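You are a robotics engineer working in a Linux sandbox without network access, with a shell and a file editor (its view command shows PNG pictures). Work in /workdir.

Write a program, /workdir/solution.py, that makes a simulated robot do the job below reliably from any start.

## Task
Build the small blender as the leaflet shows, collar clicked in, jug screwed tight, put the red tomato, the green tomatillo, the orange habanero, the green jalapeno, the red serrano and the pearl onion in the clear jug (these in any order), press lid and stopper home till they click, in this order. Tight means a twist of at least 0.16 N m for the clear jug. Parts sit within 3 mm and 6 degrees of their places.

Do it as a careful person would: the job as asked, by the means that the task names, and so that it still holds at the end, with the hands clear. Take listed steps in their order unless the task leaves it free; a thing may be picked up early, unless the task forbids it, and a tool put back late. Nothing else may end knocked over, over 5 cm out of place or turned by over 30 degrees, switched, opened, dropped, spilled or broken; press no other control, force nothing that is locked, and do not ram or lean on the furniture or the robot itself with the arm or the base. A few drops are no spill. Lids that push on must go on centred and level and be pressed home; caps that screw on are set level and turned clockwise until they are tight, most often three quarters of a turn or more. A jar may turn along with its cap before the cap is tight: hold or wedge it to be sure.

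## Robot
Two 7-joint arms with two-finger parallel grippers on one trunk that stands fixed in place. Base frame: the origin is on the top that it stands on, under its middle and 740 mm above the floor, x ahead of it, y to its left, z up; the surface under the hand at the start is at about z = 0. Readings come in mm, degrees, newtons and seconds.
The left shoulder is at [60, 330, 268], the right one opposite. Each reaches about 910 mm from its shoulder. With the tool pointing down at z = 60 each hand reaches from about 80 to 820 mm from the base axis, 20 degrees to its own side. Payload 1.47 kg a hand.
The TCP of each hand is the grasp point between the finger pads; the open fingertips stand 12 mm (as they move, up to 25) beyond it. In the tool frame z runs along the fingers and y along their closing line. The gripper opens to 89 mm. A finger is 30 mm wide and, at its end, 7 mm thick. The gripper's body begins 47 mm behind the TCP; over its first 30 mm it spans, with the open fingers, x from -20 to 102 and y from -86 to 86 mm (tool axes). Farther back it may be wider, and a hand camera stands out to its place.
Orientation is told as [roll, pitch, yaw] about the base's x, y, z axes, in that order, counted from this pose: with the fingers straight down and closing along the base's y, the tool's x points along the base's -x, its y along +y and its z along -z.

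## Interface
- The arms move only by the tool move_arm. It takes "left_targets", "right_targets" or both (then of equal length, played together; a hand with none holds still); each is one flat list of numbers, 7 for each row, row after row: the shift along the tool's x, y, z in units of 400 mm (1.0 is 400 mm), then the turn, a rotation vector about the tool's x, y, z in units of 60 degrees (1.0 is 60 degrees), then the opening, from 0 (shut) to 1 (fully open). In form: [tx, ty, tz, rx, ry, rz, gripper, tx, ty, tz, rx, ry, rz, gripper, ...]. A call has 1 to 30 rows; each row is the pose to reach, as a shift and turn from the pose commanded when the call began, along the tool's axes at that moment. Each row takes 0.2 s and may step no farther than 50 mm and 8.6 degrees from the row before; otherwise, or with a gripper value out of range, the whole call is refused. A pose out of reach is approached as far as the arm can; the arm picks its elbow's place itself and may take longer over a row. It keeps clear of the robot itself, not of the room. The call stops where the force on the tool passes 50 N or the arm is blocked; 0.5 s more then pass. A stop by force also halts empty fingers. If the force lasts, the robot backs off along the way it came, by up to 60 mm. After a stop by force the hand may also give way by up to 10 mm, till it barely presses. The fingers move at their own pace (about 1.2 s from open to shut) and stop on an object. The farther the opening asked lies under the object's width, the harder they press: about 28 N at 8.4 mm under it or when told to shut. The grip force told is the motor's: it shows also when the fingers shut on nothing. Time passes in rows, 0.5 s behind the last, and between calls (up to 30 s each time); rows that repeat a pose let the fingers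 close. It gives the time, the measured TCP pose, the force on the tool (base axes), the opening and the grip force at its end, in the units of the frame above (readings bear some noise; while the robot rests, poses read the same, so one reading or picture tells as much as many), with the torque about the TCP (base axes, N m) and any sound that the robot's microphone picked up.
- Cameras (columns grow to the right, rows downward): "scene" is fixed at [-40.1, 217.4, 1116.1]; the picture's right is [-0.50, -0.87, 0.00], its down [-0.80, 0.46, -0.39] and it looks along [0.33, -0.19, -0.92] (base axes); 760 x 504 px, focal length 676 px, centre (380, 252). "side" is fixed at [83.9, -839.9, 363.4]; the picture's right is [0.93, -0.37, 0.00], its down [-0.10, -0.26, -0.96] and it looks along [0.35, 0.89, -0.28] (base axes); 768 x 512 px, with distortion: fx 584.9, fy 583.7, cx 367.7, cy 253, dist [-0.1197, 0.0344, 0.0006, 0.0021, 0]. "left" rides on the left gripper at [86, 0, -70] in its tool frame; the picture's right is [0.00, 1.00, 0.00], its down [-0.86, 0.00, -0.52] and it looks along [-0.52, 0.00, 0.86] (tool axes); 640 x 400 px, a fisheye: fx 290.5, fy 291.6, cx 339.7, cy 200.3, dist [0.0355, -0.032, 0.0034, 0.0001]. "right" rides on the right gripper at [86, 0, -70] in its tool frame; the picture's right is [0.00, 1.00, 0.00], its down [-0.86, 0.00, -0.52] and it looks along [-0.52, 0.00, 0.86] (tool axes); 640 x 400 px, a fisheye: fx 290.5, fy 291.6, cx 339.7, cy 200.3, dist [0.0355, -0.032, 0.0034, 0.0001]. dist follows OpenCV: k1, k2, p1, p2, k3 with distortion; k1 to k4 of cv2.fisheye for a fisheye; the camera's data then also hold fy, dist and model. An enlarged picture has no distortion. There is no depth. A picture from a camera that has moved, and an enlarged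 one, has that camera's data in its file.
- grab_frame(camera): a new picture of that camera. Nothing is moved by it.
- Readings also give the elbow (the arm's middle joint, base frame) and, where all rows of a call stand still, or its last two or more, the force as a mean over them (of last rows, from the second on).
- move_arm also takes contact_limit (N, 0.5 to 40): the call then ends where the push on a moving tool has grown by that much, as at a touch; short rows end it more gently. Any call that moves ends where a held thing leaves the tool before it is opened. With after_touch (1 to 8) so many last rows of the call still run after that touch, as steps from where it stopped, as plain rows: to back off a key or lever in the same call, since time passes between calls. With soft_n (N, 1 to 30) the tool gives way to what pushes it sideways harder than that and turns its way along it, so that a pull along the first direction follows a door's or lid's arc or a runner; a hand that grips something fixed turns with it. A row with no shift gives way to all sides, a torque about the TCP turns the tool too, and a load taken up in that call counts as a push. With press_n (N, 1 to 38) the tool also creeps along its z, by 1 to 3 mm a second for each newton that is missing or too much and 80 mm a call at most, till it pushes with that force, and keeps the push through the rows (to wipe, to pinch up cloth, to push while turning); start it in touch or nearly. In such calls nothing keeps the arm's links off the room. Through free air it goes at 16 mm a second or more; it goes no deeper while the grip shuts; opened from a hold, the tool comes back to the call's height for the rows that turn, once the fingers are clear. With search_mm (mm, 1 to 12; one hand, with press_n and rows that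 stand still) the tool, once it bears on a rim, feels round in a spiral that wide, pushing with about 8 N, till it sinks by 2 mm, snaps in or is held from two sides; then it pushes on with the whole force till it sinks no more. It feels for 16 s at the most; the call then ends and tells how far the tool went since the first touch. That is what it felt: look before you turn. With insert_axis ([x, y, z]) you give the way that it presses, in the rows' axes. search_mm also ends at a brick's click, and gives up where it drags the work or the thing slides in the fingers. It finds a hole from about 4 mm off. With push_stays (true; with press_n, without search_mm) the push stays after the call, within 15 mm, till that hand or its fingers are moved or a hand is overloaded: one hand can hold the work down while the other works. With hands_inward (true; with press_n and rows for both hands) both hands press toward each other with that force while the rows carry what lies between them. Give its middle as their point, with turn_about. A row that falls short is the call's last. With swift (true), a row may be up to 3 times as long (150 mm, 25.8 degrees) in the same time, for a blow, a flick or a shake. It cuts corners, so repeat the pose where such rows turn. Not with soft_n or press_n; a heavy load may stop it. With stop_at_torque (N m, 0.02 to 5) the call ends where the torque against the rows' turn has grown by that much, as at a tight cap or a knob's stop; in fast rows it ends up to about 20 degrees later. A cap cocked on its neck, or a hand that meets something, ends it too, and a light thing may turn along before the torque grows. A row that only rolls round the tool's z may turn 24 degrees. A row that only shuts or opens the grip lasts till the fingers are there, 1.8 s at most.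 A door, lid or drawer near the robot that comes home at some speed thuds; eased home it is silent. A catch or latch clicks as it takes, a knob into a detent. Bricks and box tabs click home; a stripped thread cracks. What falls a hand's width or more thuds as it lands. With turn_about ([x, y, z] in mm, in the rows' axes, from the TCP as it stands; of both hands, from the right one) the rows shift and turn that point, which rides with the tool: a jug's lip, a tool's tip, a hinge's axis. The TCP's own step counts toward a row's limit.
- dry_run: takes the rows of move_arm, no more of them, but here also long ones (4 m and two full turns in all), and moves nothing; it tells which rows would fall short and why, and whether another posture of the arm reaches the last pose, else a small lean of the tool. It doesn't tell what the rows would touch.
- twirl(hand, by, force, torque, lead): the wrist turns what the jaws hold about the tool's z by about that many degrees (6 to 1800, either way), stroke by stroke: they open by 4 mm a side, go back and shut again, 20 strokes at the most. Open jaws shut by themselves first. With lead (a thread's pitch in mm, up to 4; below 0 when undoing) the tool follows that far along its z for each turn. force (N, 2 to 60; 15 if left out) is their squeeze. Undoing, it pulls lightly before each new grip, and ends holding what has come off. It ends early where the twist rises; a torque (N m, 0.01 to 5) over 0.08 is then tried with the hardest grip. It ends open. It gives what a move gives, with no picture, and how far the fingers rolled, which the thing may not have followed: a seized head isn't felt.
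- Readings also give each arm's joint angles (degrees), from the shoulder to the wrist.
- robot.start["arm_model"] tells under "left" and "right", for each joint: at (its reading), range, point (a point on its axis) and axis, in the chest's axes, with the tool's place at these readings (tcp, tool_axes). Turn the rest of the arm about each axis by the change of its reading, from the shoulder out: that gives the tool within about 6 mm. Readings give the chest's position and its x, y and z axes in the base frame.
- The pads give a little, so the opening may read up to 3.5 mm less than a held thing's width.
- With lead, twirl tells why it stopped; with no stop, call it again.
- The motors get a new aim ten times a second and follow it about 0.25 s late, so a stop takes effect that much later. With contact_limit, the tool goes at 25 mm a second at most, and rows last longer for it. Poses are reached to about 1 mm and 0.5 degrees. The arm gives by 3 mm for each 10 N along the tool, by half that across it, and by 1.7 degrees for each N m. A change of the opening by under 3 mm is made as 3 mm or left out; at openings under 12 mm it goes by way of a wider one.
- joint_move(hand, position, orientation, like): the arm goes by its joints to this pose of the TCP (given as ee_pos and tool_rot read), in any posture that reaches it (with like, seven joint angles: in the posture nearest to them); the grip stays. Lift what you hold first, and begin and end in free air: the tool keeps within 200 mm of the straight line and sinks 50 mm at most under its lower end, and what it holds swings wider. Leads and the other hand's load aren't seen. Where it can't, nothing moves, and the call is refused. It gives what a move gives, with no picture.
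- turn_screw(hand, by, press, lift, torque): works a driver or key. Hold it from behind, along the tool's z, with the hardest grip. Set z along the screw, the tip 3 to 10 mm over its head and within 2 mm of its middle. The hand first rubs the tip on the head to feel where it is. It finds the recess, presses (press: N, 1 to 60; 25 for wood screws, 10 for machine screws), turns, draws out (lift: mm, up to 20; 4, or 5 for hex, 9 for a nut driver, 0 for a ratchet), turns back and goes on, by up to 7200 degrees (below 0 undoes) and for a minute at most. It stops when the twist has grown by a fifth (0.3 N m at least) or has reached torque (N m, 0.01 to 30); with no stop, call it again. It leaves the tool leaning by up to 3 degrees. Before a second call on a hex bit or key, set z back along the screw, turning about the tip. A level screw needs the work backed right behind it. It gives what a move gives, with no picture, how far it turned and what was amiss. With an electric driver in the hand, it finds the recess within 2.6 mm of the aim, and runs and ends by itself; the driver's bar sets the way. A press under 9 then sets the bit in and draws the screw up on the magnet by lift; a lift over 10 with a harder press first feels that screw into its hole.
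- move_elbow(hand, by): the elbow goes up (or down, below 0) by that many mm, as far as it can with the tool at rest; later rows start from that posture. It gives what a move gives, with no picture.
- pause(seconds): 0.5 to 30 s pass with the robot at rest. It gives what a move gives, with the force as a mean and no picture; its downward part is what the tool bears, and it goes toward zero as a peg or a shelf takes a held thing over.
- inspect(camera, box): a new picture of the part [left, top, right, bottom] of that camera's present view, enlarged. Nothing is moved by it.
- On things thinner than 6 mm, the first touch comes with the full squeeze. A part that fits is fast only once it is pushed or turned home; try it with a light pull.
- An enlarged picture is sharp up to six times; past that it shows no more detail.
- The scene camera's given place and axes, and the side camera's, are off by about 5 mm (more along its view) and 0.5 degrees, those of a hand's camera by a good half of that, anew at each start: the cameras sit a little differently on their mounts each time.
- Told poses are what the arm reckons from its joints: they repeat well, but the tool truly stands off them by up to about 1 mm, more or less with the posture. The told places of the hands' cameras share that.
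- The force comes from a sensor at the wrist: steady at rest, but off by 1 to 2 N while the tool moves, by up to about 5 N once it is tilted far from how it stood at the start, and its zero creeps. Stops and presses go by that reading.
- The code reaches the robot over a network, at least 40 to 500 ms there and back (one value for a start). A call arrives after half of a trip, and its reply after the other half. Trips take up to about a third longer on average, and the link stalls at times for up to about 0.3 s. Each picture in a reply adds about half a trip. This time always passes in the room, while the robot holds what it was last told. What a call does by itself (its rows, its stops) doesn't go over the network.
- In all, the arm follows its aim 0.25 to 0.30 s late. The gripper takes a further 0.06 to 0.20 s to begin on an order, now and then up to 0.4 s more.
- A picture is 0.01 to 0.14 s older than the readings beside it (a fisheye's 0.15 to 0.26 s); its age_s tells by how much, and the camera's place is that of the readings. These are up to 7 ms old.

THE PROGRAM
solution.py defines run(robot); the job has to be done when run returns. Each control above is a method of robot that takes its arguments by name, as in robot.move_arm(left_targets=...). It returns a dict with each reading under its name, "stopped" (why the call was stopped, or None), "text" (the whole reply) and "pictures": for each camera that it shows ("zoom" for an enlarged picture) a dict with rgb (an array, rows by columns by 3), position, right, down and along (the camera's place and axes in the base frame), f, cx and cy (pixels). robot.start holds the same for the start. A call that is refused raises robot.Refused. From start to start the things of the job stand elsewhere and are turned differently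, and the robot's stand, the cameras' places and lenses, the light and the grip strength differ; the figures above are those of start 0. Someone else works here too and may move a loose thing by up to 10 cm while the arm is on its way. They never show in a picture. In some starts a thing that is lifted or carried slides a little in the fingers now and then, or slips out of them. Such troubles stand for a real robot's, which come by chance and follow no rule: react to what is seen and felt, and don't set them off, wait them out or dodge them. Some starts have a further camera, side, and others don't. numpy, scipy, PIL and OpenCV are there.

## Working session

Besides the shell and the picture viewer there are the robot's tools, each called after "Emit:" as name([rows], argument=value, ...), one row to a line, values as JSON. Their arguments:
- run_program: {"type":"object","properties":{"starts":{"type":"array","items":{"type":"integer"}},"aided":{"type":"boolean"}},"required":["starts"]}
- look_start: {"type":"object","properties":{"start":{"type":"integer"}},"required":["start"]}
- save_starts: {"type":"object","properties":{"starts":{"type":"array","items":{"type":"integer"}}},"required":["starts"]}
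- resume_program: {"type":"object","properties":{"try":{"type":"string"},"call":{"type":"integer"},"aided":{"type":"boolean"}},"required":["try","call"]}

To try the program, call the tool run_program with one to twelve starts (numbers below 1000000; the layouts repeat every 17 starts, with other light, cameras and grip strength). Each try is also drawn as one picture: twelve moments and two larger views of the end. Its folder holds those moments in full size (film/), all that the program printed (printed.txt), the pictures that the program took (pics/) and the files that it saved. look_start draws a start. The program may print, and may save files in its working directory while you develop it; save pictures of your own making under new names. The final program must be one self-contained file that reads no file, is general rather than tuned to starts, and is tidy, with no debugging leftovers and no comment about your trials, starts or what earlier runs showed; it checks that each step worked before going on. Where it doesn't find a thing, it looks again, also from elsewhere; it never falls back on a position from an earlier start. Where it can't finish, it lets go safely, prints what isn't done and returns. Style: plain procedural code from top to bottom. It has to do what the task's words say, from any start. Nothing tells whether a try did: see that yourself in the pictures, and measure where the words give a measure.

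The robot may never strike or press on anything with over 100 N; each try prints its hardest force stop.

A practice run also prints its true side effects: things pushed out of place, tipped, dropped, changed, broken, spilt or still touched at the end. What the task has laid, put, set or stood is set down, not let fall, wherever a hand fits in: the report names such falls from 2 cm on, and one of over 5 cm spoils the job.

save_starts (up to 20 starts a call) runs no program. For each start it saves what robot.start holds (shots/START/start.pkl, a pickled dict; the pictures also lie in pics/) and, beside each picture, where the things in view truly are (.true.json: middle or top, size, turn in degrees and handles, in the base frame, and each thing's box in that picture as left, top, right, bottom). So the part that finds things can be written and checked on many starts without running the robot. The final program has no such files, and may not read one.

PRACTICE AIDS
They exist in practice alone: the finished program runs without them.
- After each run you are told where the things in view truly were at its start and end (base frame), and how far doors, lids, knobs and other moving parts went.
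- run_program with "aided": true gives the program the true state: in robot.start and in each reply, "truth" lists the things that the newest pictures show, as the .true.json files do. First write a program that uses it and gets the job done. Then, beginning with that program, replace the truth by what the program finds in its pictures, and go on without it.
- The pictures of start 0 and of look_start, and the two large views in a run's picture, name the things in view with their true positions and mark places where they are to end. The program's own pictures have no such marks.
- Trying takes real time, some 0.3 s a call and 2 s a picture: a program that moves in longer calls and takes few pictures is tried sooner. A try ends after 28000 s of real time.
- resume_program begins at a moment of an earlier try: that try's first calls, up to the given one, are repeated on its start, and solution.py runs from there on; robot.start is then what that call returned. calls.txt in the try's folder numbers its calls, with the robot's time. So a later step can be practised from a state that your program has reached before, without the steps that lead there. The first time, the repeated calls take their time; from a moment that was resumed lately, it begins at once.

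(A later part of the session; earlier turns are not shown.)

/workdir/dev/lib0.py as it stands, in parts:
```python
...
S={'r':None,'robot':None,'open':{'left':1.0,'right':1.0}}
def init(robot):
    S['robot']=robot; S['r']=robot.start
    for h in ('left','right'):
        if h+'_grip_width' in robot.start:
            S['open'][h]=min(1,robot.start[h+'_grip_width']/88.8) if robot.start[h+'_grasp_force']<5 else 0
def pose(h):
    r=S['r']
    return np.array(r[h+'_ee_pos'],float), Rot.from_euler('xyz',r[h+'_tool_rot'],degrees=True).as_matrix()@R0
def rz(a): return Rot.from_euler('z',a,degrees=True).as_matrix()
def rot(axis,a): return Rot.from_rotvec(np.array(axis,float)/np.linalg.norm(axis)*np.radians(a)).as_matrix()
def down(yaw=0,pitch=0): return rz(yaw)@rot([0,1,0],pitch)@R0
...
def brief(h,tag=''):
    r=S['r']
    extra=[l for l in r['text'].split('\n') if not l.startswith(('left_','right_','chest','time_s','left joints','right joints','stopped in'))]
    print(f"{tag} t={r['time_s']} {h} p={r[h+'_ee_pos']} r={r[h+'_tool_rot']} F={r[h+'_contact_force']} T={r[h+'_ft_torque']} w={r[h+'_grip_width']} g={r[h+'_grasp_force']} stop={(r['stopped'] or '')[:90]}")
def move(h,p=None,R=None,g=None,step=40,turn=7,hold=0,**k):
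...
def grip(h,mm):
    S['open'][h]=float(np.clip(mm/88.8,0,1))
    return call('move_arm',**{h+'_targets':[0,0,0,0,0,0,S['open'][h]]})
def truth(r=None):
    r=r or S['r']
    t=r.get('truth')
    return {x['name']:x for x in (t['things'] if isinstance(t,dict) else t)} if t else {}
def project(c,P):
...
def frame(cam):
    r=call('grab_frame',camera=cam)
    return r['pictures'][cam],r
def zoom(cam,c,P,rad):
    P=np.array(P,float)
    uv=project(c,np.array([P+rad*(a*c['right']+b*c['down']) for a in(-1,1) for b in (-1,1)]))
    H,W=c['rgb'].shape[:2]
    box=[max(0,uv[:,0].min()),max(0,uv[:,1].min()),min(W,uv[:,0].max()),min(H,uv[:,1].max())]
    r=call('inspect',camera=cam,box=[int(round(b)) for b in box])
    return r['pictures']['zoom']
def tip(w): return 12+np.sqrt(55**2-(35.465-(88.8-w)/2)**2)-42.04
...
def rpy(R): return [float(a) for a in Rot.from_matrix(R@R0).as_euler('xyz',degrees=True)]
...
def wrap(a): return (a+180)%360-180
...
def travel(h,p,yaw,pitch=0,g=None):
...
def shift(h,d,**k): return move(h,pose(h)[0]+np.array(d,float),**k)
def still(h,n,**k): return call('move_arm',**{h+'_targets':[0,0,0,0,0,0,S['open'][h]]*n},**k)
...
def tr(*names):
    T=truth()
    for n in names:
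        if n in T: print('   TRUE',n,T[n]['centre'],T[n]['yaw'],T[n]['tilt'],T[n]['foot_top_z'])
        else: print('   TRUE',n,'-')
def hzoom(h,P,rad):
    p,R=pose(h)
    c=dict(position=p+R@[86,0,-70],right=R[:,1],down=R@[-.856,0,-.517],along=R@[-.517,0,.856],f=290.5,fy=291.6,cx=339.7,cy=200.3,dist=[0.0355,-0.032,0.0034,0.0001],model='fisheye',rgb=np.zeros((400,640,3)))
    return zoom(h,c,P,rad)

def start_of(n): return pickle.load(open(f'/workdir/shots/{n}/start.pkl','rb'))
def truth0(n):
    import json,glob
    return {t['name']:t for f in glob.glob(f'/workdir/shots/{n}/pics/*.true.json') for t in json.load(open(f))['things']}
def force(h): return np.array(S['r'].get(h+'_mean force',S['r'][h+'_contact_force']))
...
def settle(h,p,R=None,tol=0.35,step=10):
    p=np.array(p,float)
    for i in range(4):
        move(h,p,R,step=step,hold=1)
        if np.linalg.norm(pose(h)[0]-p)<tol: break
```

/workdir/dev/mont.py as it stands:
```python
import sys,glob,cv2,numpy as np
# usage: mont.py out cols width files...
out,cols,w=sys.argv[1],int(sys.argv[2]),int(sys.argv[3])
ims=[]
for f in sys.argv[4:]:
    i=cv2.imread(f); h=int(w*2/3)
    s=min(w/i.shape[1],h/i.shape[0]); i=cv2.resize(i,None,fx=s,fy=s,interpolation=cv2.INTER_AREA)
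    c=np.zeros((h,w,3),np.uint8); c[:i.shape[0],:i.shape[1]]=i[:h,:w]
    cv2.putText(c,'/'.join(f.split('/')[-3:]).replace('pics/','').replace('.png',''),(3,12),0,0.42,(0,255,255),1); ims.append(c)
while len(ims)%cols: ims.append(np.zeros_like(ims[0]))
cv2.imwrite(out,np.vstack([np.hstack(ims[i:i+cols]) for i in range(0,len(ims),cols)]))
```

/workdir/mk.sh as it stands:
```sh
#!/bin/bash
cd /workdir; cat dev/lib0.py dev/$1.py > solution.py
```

```bash
cd /workdir && python3 dev/mont.py my/a.png 3 520 runs/018_start1/pics/*_zoom.png
```

```text
(no output)
```

View /workdir/my/a.png

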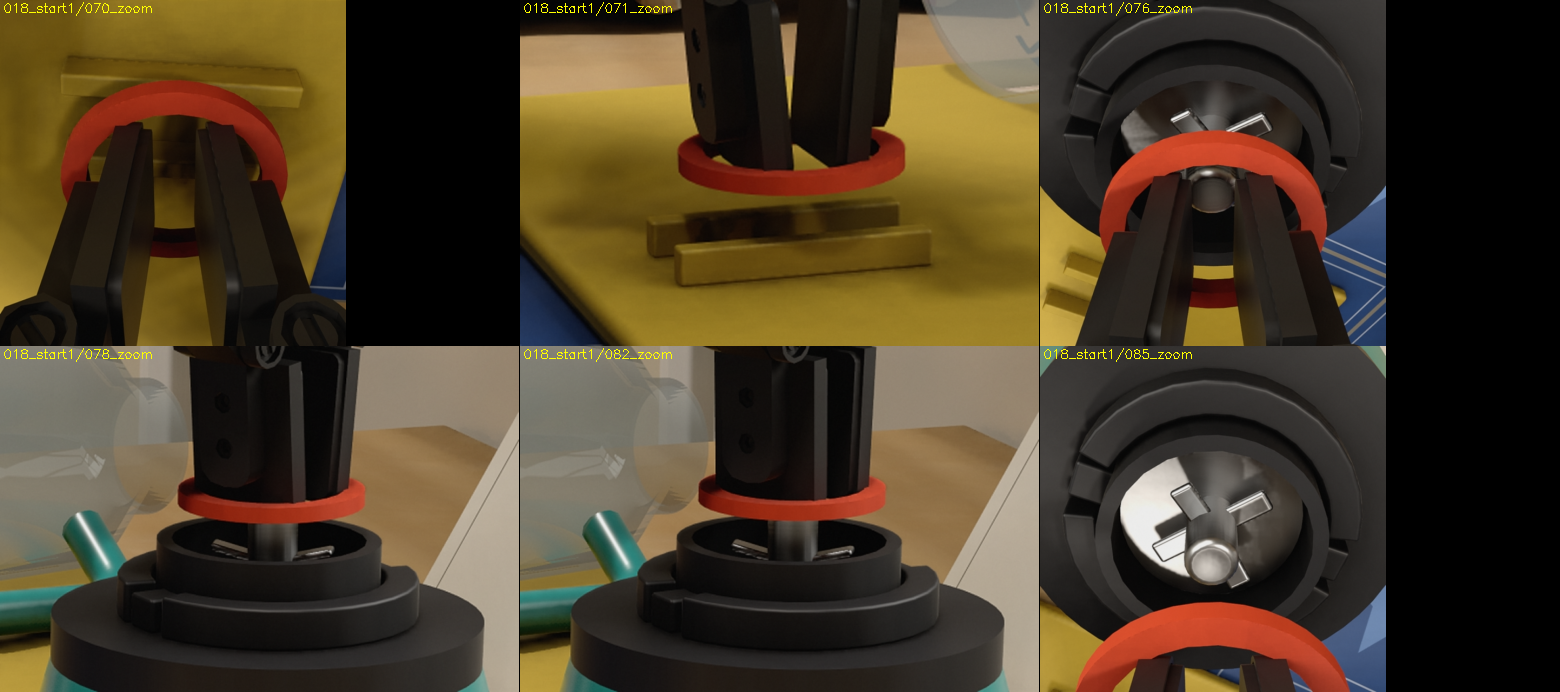

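```bash
cd /workdir && tail -12 runs/017_start1/calls.txt; cat > dev/e14.py <<'EOF'
def run(robot):
    init(robot); T=truth0(1); h='left'; side=start_of(1)['pictures']['side']
    M=np.array([401.6,-173,103])
    def rep(tag):
        t=truth()['red gasket']; print(tag,'g',S['r']['left_grasp_force'],'w',S['r']['left_grip_width'],t['centre'],t['tilt'],t['foot_top_z'],pose(h)[0],force(h),S['r']['stopped'])
    shift(h,[0,0,10]); rep('start')
    R=down(120)
    move(h,M+[0,0,60],R,g=54/88.8,hold=2); zoom('side',side,M+[0,0,15],45); hzoom(h,M+[0,0,10],40)
    settle(h,M+[0,0,14+tip(54)],R); rep('above')
    shift(h,[0,0,-7],step=1.5,contact_limit=1.5); rep('touch'); print(pose(h)[0][2]-tip(54))
    shift(h,[0,0,1.5],hold=1); rep('up')
    grip(h,49); rep('49');zoom('side',side,M+[0,0,15],45); grip(h,46); rep('46'); zoom('side',side,M+[0,0,15],45);  grip(h,54); rep('54')
    shift(h,[0,0,50]); hzoom(h,M,45); rep('end'); tr('steel rotor')
EOF
./mk.sh e14
```

```text
71 110.5 s move_arm
72 112.3 s move_arm
73 113.5 s move_arm
74 114.7 s move_arm
75 116.0 s move_arm
76 116.2 s inspect
77 119.0 s move_arm
78 119.2 s inspect
79 120.3 s move_arm
80 121.5 s move_arm
81 122.7 s move_arm
82 122.9 s inspect
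```

Emit:
resume_program(try="017_start1", call=82, aided=true)

```text
start 1: the program ran to its end; ended at 142 s after 17 calls; force stops 0; side effects: none; picture: runs/019_start1/film.png
truly, at the start (base frame, mm): teal motor unit middle [402.0, -176.0, 52.0], turned 10.0 degrees; steel rotor middle [468.0, 58.0, 27.0], turned 179.0 degrees; red gasket middle [295.0, 72.0, 18.0], turned -89.0 degrees; black jug collar middle [203.0, 32.0, 10.0], turned -56.0 degrees; clear jug middle [456.0, 194.0, 44.0], turned -78.0 degrees; red tomato middle [264.0, -424.0, 26.0], turned 103.0 degrees; mini jug top [494.0, 225.0, 50.0], turned -78.0 degrees; green tomatillo middle [232.0, -488.0, 23.0], turned 103.0 degrees; orange habanero middle [326.0, -455.0, 23.0], turned 103.0 degrees; green jalapeno middle [399.0, -491.0, 16.0], turned 161.0 degrees; red serrano middle [368.0, -555.0, 14.0], turned 142.0 degrees; pearl onion middle [295.0, -519.0, 24.0], turned 63.0 degrees; teal jug lid middle [214.0, -603.0, 22.0], turned -117.0 degrees; black lid stopper middle [339.0, -644.0, 20.0], turned -117.0 degrees; blender leaflet middle [630.0, -158.0, 133.0], turned -90.0 degrees; yellow prep board middle [376.0, 88.0, 10.0], turned -89.0 degrees
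truly, at the end (base frame, mm): teal motor unit middle [402.0, -176.0, 52.0], turned 10.0 degrees; steel rotor middle [402.0, -174.0, 105.0], turned -121.0 degrees; red gasket middle [401.0, -174.0, 105.0], turned -57.0 degrees; black jug collar middle [402.0, -173.0, 102.0], turned 9.0 degrees; clear jug middle [457.0, 194.0, 45.0], turned -78.0 degrees; red tomato middle [264.0, -424.0, 26.0], turned 103.0 degrees; mini jug top [494.0, 224.0, 51.0], turned -78.0 degrees; green tomatillo middle [232.0, -488.0, 23.0], turned 103.0 degrees; orange habanero middle [326.0, -455.0, 23.0], turned 103.0 degrees; green jalapeno middle [399.0, -491.0, 16.0], turned 161.0 degrees; red serrano middle [368.0, -555.0, 14.0], turned 142.0 degrees; pearl onion middle [295.0, -519.0, 24.0], turned 63.0 degrees; teal jug lid middle [214.0, -603.0, 22.0], turned -117.0 degrees; black lid stopper middle [339.0, -644.0, 20.0], turned -117.0 degrees; blender leaflet middle [630.0, -158.0, 133.0], turned -90.0 degrees; yellow prep board middle [376.0, 88.0, 10.0], turned -89.0 degrees
start g 0.1 w 10.8 [400.0, -174.0, 110.0] 10 [104.0, 117.0] [ 382.6 -184.7  202.9] [ 0.3  0.3 -0.3] None
above g 0.0 w 53.7 [400.0, -174.0, 110.0] 10 [104.0, 117.0] [ 401.7 -172.8  139.2] [ 0.   0.3 -0.2] None
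touch g 0.4 w 53.7 [400.0, -174.0, 110.0] 10 [104.0, 117.0] [ 401.2 -172.7  134.3] [-0.1  0.1  0.7] stopped in row 5 (left hand): the force on the tool changed by as much as was asked; the commanded pose now lies on the row's line, as far along as the tool got
112.3914121943628
up g 0.1 w 53.7 [400.0, -174.0, 110.0] 10 [104.0, 117.0] [ 401.5 -172.9  135.2] [0.3 0.  0.1] None
49 g 0.1 w 48.9 [401.0, -174.0, 105.0] 8 [98.0, 111.0] [ 401.5 -173.   135.1] [ 0.07  0.17 -0.04] None
46 g 0.0 w 45.6 [401.0, -174.0, 105.0] 8 [98.0, 111.0] [ 401.2 -173.2  135.5] [0.02 0.25 0.26] None
54 g 0.1 w 53.7 [401.0, -174.0, 105.0] 8 [98.0, 111.0] [ 401.1 -173.3  135.4] [0.14 0.25 0.02] None
end g 0.1 w 53.7 [401.0, -174.0, 105.0] 8 [98.0, 111.0] [ 401.7 -172.2  185.5] [-0.1  0.6 -0.9] None
   TRUE steel rotor [402.0, -174.0, 105.0] -121.0 0 [86.0, 123.0]
```

```bash
cd /workdir && python3 dev/mont.py my/a.png 3 520 runs/019_start1/pics/*_zoom.png
```

```text
(no output)
```

View /workdir/my/a.png

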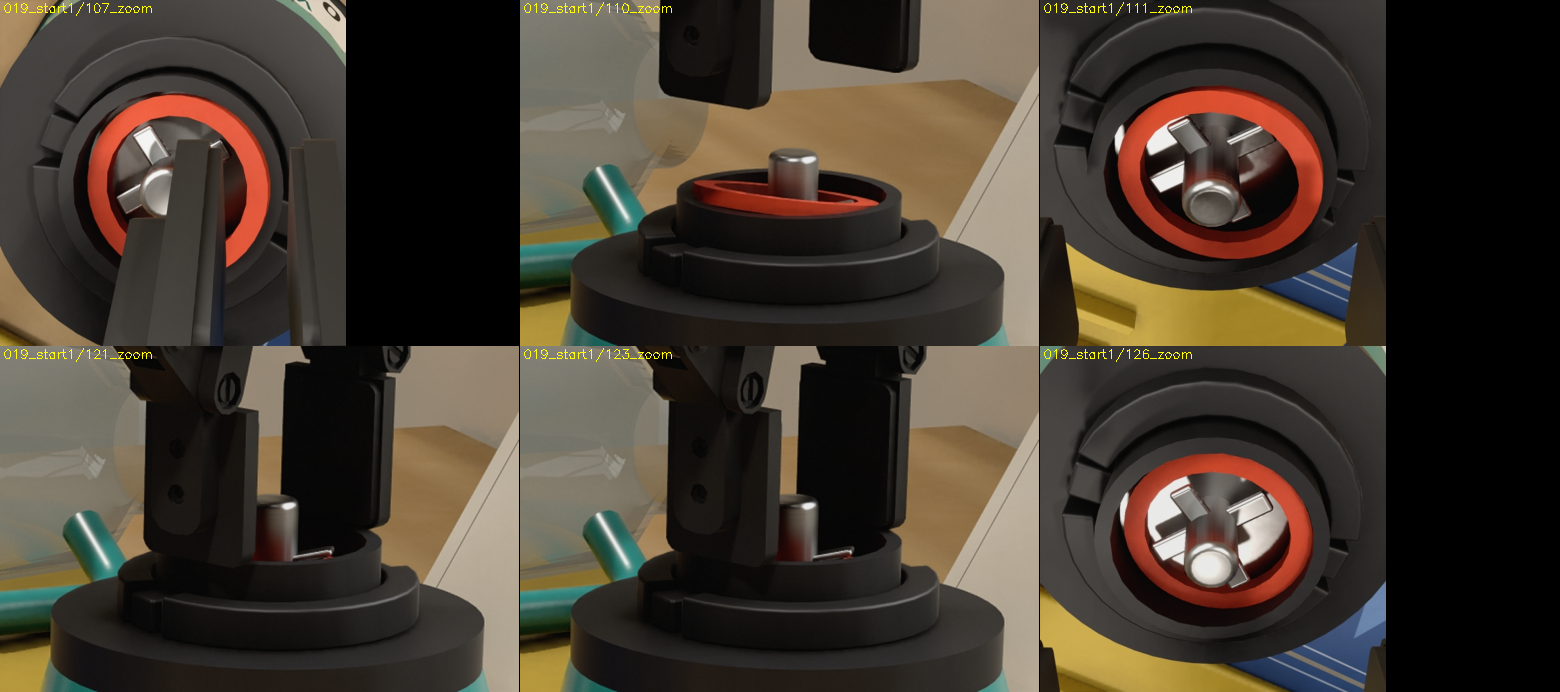

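```bash
cd /workdir && cat > dev/k2.py <<'EOF'
import sys; sys.path.insert(0,'/workdir/dev')
from lib0 import *
T=truth0(1)
for n in ('clear jug','mini jug top','blender leaflet','teal motor unit'): print(T[n])
for s in range(17):
    T=truth0(s)
    j=T.get('clear jug'); t=T.get('mini jug top')
    print(s,j and (j['centre'],j['yaw'],j['tilt'],j['foot_top_z']),t and t['centre'], 'motor',T['teal motor unit']['centre'],T['teal motor unit']['yaw'],'leaf',T['blender leaflet']['centre'],T['blender leaflet']['yaw'])
print(start_of(0)['arm_model']['left'])
EOF
python3 dev/k2.py
```

```text
{'name': 'clear jug', 'centre': [456.0, 194.0, 44.0], 'size': [152.0, 105.0, 149.0], 'yaw': -78.0, 'tilt': 85, 'foot_top_z': [-43.0, 131.0], 'box': [443, 7, 590, 159]}Traceback (most recent call last):
  File "/workdir/dev/k2.py", line 4, in <module>
    for n in ('clear jug','mini jug top','blender leaflet','teal motor unit'): print(T[n])
                                                                                     ~^^^
KeyError: 'mini jug top'
```

View /workdir/my/scenes0.png

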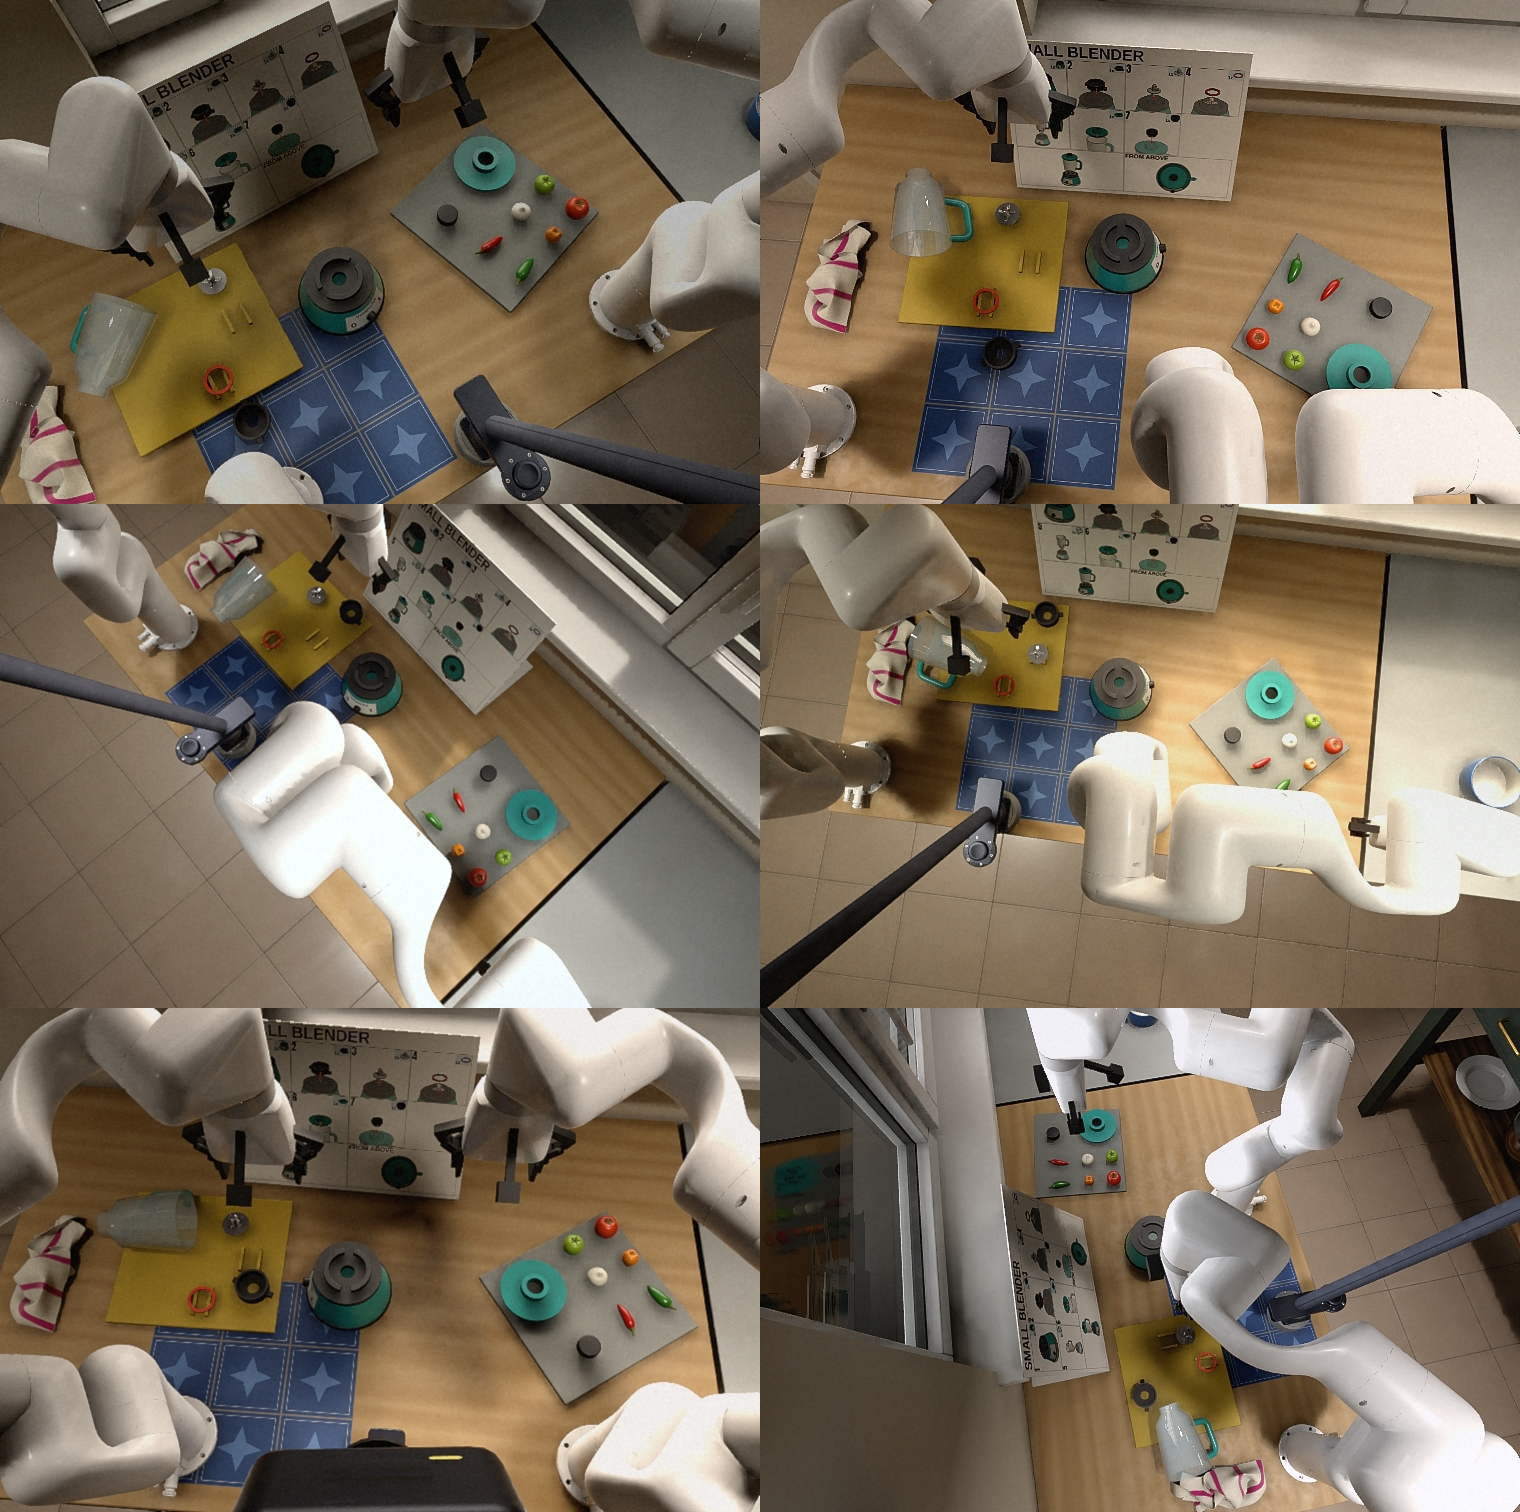

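```bash
cd /workdir && cat > dev/k2.py <<'EOF'
import sys; sys.path.insert(0,'/workdir/dev')
from lib0 import *
ims=[]
for s in range(17):
    T=truth0(s)
    j=T.get('clear jug')
    print(s,j and (j['centre'],j['yaw'],j['tilt'],j['foot_top_z']),'motor',T['teal motor unit']['centre'],T['teal motor unit']['yaw'],'leaf',T['blender leaflet']['centre'],T['blender leaflet']['yaw'])
    c=start_of(s)['pictures']['scene']
    X,Y=np.meshgrid(np.arange(720,60,-1.8),np.arange(680,-60,-1.8),indexing='ij')
    P=np.stack([X,Y,np.full_like(X,35)],-1)
    uv=project(c,P).astype(np.float32)
    im=cv2.remap(c['rgb'],uv[...,0],uv[...,1],cv2.INTER_LINEAR)[...,::-1].copy()
    cv2.putText(im,f"{s} yaw {j['yaw'] if j else None}",(5,20),0,0.7,(0,255,255),2)
    ims.append(im)
ims+= [ims[0]*0]*3
cv2.imwrite('/workdir/my/a.png',np.vstack([np.hstack(ims[i*5:i*5+5]) for i in range(4)]))
print(start_of(0)['arm_model']['left'])
EOF
python3 dev/k2.py
```

```text
0 ([427.0, 469.0, 44.0], 42.0, 85, [-45.0, 132.0]) motor [314.0, 85.0, 52.0] -72.0 leaf [620.0, 102.0, 133.0] -88.0
1 ([456.0, 194.0, 44.0], -78.0, 85, [-43.0, 131.0]) motor [402.0, -176.0, 52.0] 10.0 leaf [630.0, -158.0, 133.0] -90.0
2 ([230.0, 275.0, 43.0], 90.0, 85, [-50.0, 135.0]) motor [319.0, -125.0, 52.0] -70.0 leaf [566.0, -129.0, 133.0] -91.0Traceback (most recent call last):
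  File "/workdir/dev/k2.py", line 7, in <module>
    print(s,j and (j['centre'],j['yaw'],j['tilt'],j['foot_top_z']),'motor',T['teal motor unit']['centre'],T['teal motor unit']['yaw'],'leaf',T['blender leaflet']['centre'],T['blender leaflet']['yaw'])
                                                                                                                                             ~^^^^^^^^^^^^^^^^^^^
KeyError: 'blender leaflet'
```

View /workdir/my/a.png

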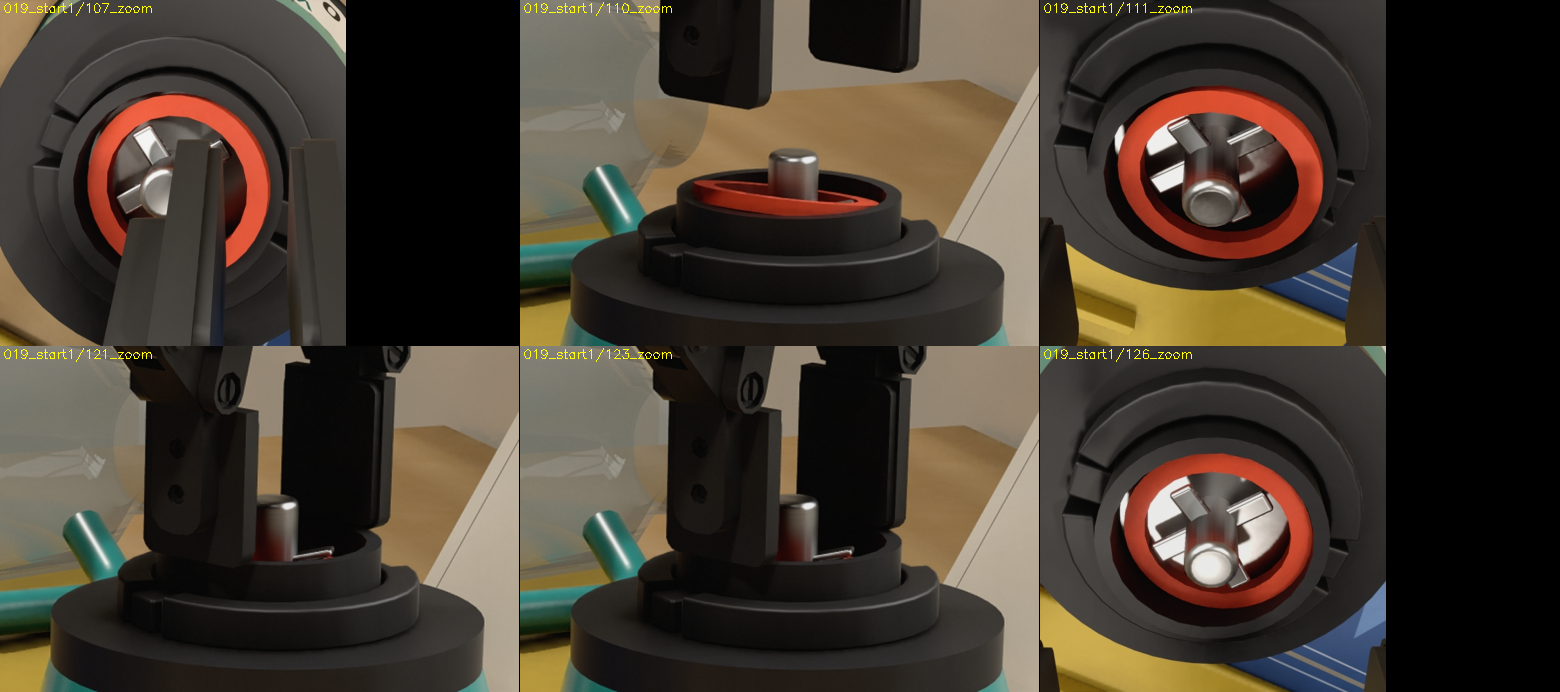

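```bash
cd /workdir && sed -i "s/,'leaf',T\['blender leaflet'\]\['centre'\],T\['blender leaflet'\]\['yaw'\])/,'leaf',T.get('blender leaflet',{}).get('centre'))/; s/T\['teal motor unit'\]\['centre'\],T\['teal motor unit'\]\['yaw'\]/T.get('teal motor unit',{}).get('centre'),T.get('teal motor unit',{}).get('yaw')/" dev/k2.py && python3 dev/k2.py
```

```text
0 ([427.0, 469.0, 44.0], 42.0, 85, [-45.0, 132.0]) motor [314.0, 85.0, 52.0] -72.0 leaf [620.0, 102.0, 133.0]
1 ([456.0, 194.0, 44.0], -78.0, 85, [-43.0, 131.0]) motor [402.0, -176.0, 52.0] 10.0 leaf [630.0, -158.0, 133.0]
2 ([230.0, 275.0, 43.0], 90.0, 85, [-50.0, 135.0]) motor [319.0, -125.0, 52.0] -70.0 leaf [566.0, -129.0, 133.0]
3 ([330.0, 157.0, 44.0], 159.0, 85, [-43.0, 131.0]) motor [318.0, -246.0, 52.0] 13.0 leaf None
4 ([431.0, 444.0, 44.0], 2.0, 85, [-43.0, 131.0]) motor [324.0, 84.0, 52.0] -179.0 leaf [628.0, 102.0, 133.0]
5 ([330.0, 233.0, 45.0], -174.0, 92, [-38.0, 128.0]) motor [304.0, -250.0, 52.0] -42.0 leaf None
6 ([389.0, 247.0, 44.0], 145.0, 85, [-43.0, 131.0]) motor [389.0, -196.0, 52.0] -80.0 leaf [629.0, -124.0, 133.0]
7 ([395.0, 293.0, 43.0], 77.0, 85, [-50.0, 135.0]) motor [361.0, -157.0, 52.0] -131.0 leaf None
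8 ([430.0, 152.0, 44.0], 176.0, 85, [-43.0, 131.0]) motor [328.0, -173.0, 52.0] -68.0 leaf None
9 ([352.0, 157.0, 44.0], -1.0, 85, [-43.0, 131.0]) motor [302.0, -227.0, 52.0] -120.0 leaf [605.0, -240.0, 133.0]
10 ([436.0, 217.0, 44.0], -82.0, 85, [-43.0, 131.0]) motor [400.0, -191.0, 52.0] 171.0 leaf [614.0, -122.0, 133.0]
11 ([524.0, 160.0, 43.0], -20.0, 85, [-50.0, 135.0]) motor [408.0, -264.0, 52.0] -68.0 leaf None
12 ([510.0, 398.0, 41.0], 15.0, 86, [-48.0, 131.0]) motor [399.0, 74.0, 52.0] -54.0 leaf [624.0, 63.0, 133.0]
13 ([477.0, 414.0, 44.0], 129.0, 85, [-46.0, 133.0]) motor [325.0, 36.0, 52.0] 104.0 leaf [625.0, 30.0, 133.0]
14 ([476.0, 392.0, 44.0], -66.0, 85, [-44.0, 132.0]) motor [413.0, 60.0, 52.0] -78.0 leaf None
15 ([411.0, 392.0, 45.0], -92.0, 85, [-41.0, 131.0]) motor [387.0, 184.0, 52.0] -179.0 leaf [617.0, 205.0, 133.0]
16 ([438.0, 185.0, 44.0], 8.0, 85, [-44.0, 132.0]) motor [290.0, -217.0, 52.0] -160.0 leaf [620.0, -259.0, 133.0]
{'at': [81.83, -49.17, -43.98, 123.85, -32.05, 95.14, -133.47], 'range': [[-175.0, 175.0], [-116.0, 118.0], [-175.0, 175.0], [-3.0, 181.0], [-175.0, 175.0], [-95.0, 178.0], [-175.0, 175.0]], 'point': [[60.0, 330.0, 0.0], [60.0, 330.0, 0.0], [28.5, 549.5, 191.6], [68.1, 530.2, 220.2], [328.8, 315.2, 315.9], [328.8, 315.2, 315.9], [381.3, 260.5, 218.8]], 'axis': [[0.0, 0.0, -1.0], [0.9899, 0.1421, 0.0], [0.1075, -0.749, -0.6538], [0.6478, 0.5516, -0.5254], [-0.6862, 0.7221, -0.088], [0.7246, 0.6891, 0.0037], [-0.0016, -0.0036, 1.0]], 'slides': [False, False, False, False, False, False, False], 'tcp': [381.5, 261.1, 69.0], 'tool_axes': [[-1.0, -0.0016, -0.0016], [-0.0016, 1.0, 0.0036], [0.0016, 0.0036, -1.0]]}
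```

View /workdir/my/a.png

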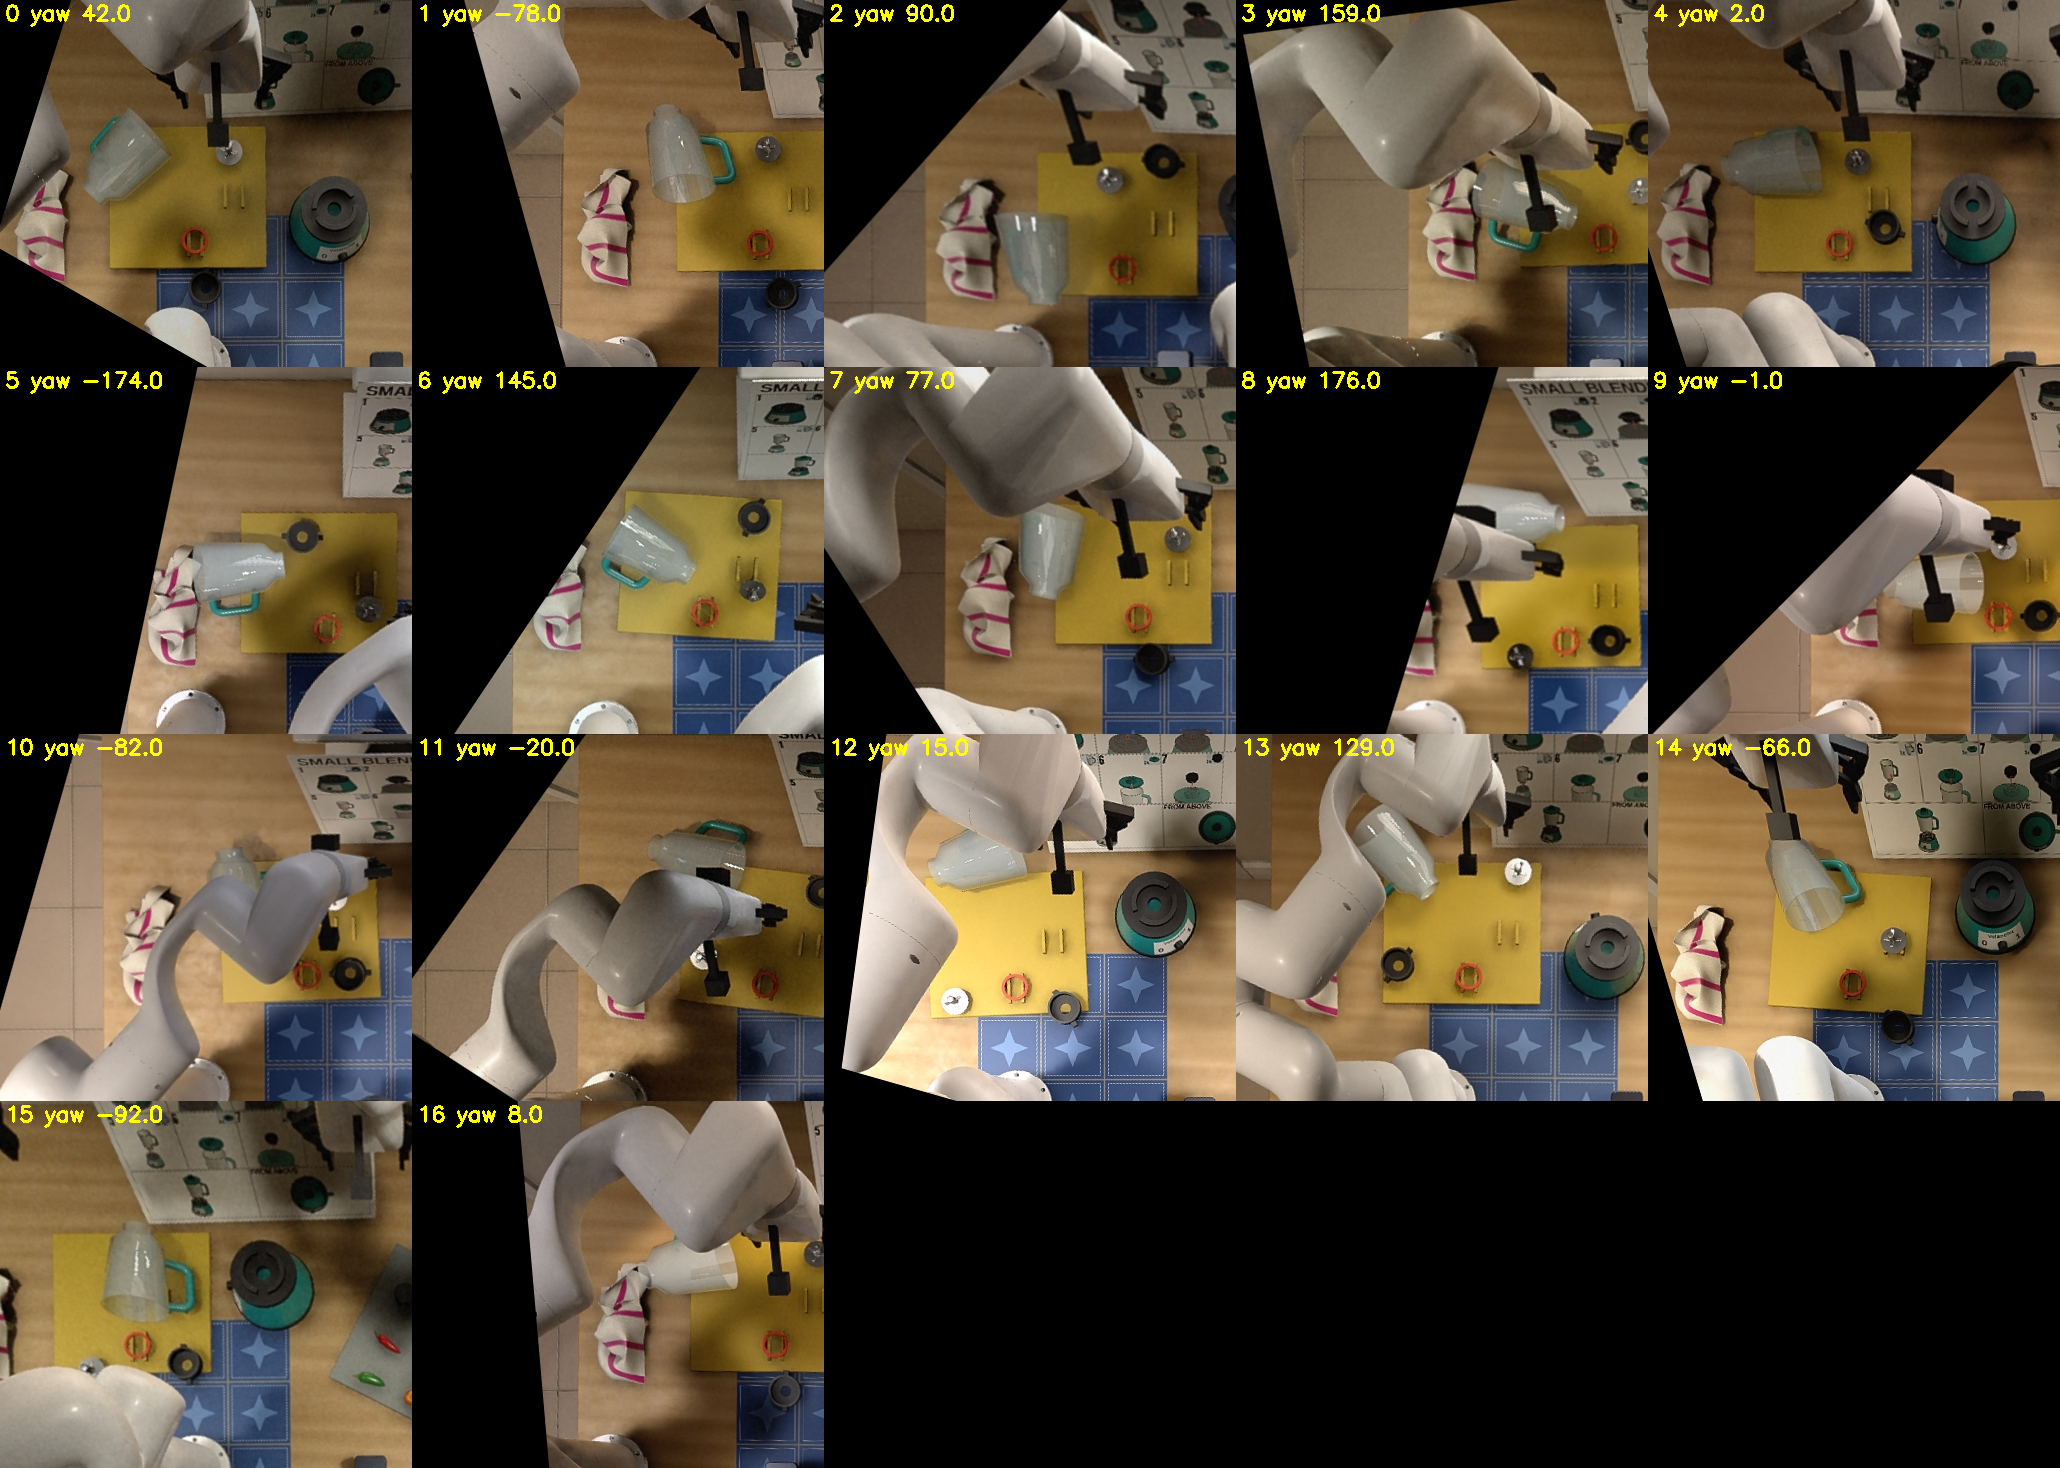

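```bash
cd /workdir && tail -3 runs/019_start1/calls.txt; cat >> dev/lib0.py <<'EOF'
def unit(v): v=np.array(v,float); return v/np.linalg.norm(v)
def jug_true():
    from scipy.optimize import least_squares
    T=truth(); j=T['clear jug']; c=np.array(j['centre']); k=np.array(T['mini jug top']['centre'])
    best=None
    for a0 in range(0,360,60):
        Ri=rz(a0)@rot([1,0,0],j['tilt']+1)
        def res(w):
            R=Rot.from_rotvec(w).as_matrix()@Ri
            return np.r_[R@[23.5,0,42.5]-(c-k), wrap(np.degrees(np.arctan2(R[1,0],R[0,0]))-j['yaw']), np.degrees(np.arccos(np.clip(R[2,2],-1,1)))-j['tilt'], (np.abs(R[2])@[152,105,149]-np.diff(j['foot_top_z'])[0])]
        s=least_squares(res,np.zeros(3))
        if best is None or s.cost<best[0]: best=(s.cost,Rot.from_rotvec(s.x).as_matrix()@Ri)
    R=best[1]
    return ((c-R@[23.5,0,74.5])+(k-R@[0,0,32]))/2,R
def jrep(h,tag):
    try:
        b,R=jug_true(); p,Q=pose(h)
        print(tag,'jug foot',b,'axis',R[:,2],'yaw',truth()['clear jug']['yaw'],'tilt',truth()['clear jug']['tilt'],'| in tool',Q.T@(b-p),Q.T@R[:,2])
    except KeyError as e: print(tag,'no truth',e)
    brief(h,tag)
EOF
cat > dev/e15.py <<'EOF'
def run(robot):
    init(robot); h='left'; side=start_of(1)['pictures']['side']
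    M=np.array([401.6,-173,103])
    shift(h,[0,0,80]); frame('scene'); still(h,1)
    b,J=jug_true(); a=J[:,2]; print(b,J)
    u=unit(np.cross(a,[0,0,1])); u*=-np.sign(u@J[:,0]); t=unit(np.cross(u,a)); t*=np.sign(t[2])
    ta=np.radians(6.5); w=a*np.cos(ta)+u*np.sin(ta); n=u*np.cos(ta)-a*np.sin(ta)
    be=np.radians(45); z=-w*np.cos(be)-t*np.sin(be); x=-w*np.sin(be)+t*np.cos(be); R=np.array([x,np.cross(z,x),z]).T
    P=b+a*149+u*48-w*4+t*1
    print(P,rpy(R))
    travel(h,P-z*70+[0,0,110],np.degrees(np.arctan2(-R[0,1],R[1,1])),0,g=36/88.8); brief(h)
    move(h,P-z*70,R); jrep(h,'pre'); frame('left'); frame('side')
    move(h,P,R,contact_limit=3,step=10); jrep(h,'in')
    frame('left'); zoom('side',side,P,120)
    grip(h,0); jrep(h,'grip'); frame('left'); zoom('side',side,P,120)
    shift(h,[0,0,30],step=8,hold=2); jrep(h,'lift')
    shift(h,[0,0,150],step=20,hold=2); jrep(h,'lift'); frame('left')
    b,J=jug_true(); ax=np.cross(J[:,2],[0,0,1]); Q=rot(ax,np.degrees(np.arccos(J[2,2])))
    move(h,None,Q@pose(h)[1],turn=5,hold=2); jrep(h,'upright'); frame('left'); frame('side')
EOF
./mk.sh e15
```

```text
97 140.1 s move_arm
98 141.3 s move_arm
99 141.5 s inspect
```

Emit:
resume_program(try="019_start1", call=98, aided=true)

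```text
start 1: the program crashed; ended at 144 s after 3 calls; force stops 0; side effects: none; picture: runs/020_start1/film.png
truly, at the start (base frame, mm): teal motor unit middle [402.0, -176.0, 52.0], turned 10.0 degrees; steel rotor middle [468.0, 58.0, 27.0], turned 179.0 degrees; red gasket middle [295.0, 72.0, 18.0], turned -89.0 degrees; black jug collar middle [203.0, 32.0, 10.0], turned -56.0 degrees; clear jug middle [456.0, 194.0, 44.0], turned -78.0 degrees; red tomato middle [264.0, -424.0, 26.0], turned 103.0 degrees; mini jug top [494.0, 225.0, 50.0], turned -78.0 degrees; green tomatillo middle [232.0, -488.0, 23.0], turned 103.0 degrees; orange habanero middle [326.0, -455.0, 23.0], turned 103.0 degrees; green jalapeno middle [399.0, -491.0, 16.0], turned 161.0 degrees; red serrano middle [368.0, -555.0, 14.0], turned 142.0 degrees; pearl onion middle [295.0, -519.0, 24.0], turned 63.0 degrees; teal jug lid middle [214.0, -603.0, 22.0], turned -117.0 degrees; black lid stopper middle [339.0, -644.0, 20.0], turned -117.0 degrees; blender leaflet middle [630.0, -158.0, 133.0], turned -90.0 degrees; yellow prep board middle [376.0, 88.0, 10.0], turned -89.0 degrees
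truly, at the end (base frame, mm): teal motor unit middle [402.0, -176.0, 52.0], turned 10.0 degrees; steel rotor middle [402.0, -174.0, 105.0], turned -121.0 degrees; red gasket middle [401.0, -174.0, 105.0], turned -57.0 degrees; black jug collar middle [402.0, -173.0, 102.0], turned 9.0 degrees; clear jug middle [457.0, 194.0, 45.0], turned -78.0 degrees; red tomato middle [264.0, -424.0, 26.0], turned 103.0 degrees; mini jug top [494.0, 224.0, 51.0], turned -78.0 degrees; green tomatillo middle [232.0, -488.0, 23.0], turned 103.0 degrees; orange habanero middle [326.0, -455.0, 23.0], turned 103.0 degrees; green jalapeno middle [399.0, -491.0, 16.0], turned 161.0 degrees; red serrano middle [368.0, -555.0, 14.0], turned 142.0 degrees; pearl onion middle [295.0, -519.0, 24.0], turned 63.0 degrees; teal jug lid middle [214.0, -603.0, 22.0], turned -117.0 degrees; black lid stopper middle [339.0, -644.0, 20.0], turned -117.0 degrees; blender leaflet middle [630.0, -158.0, 133.0], turned -90.0 degrees; yellow prep board middle [376.0, 88.0, 10.0], turned -89.0 degrees
Traceback (most recent call last):
  File "solution.py", line 179, in run
    b,J=jug_true(); a=J[:,2]; print(b,J)
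        ~~~~~~~~^^
  File "solution.py", line 158, in jug_true
    T=truth(); j=T['clear jug']; c=np.array(j['centre']); k=np.array(T['mini jug top']['centre'])
                                                                     ~^^^^^^^^^^^^^^^^
KeyError: 'mini jug top'
```

```bash
cd /workdir && cat >> dev/lib0.py <<'EOF'
def jug_true(Ri=None):
    from scipy.optimize import least_squares
    T=truth(); j=T['clear jug']; c=np.array(j['centre'])
    if Ri is None: Ri=rz(j['yaw']+2)@rot([1,0,0],85)@rz(-25)
    def res(w):
        R=Rot.from_rotvec(w).as_matrix()@Ri
        return np.r_[w*3, wrap(np.degrees(np.arctan2(R[1,0],R[0,0]))-j['yaw']), np.degrees(np.arccos(np.clip(R[2,2],-1,1)))-j['tilt'], (np.abs(R[2])@[152,105,149]-np.diff(j['foot_top_z'])[0])]
    s=least_squares(res,np.zeros(3)); R=Rot.from_rotvec(s.x).as_matrix()@Ri
    return c-R@[23.5,0,74.5],R
def jrep(h,tag):
    try:
        p,Q=pose(h)
        b,R=jug_true(Q@S['jin'] if S.get('jin') is not None else None)
        print(tag,'jug foot',b,'axis',R[:,2],'yaw',truth()['clear jug']['yaw'],'tilt',truth()['clear jug']['tilt'],'| in tool',Q.T@(b-p),Q.T@R[:,2])
    except KeyError as e: print(tag,'no truth',e); b=R=None
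    brief(h,tag)
    return b,R
EOF
python3 - <<'EOF'
s=open('/workdir/dev/e15.py').read()
s=s.replace("grip(h,0); jrep(h,'grip');","grip(h,0); b,J=jrep(h,'grip'); S['jin']=pose(h)[1].T@J;")
s=s.replace("b,J=jug_true(); ax=","b,J=jrep(h,'x'); ax=")
open('/workdir/dev/e15.py','w').write(s)
EOF
./mk.sh e15
```

```text
(no output)
```

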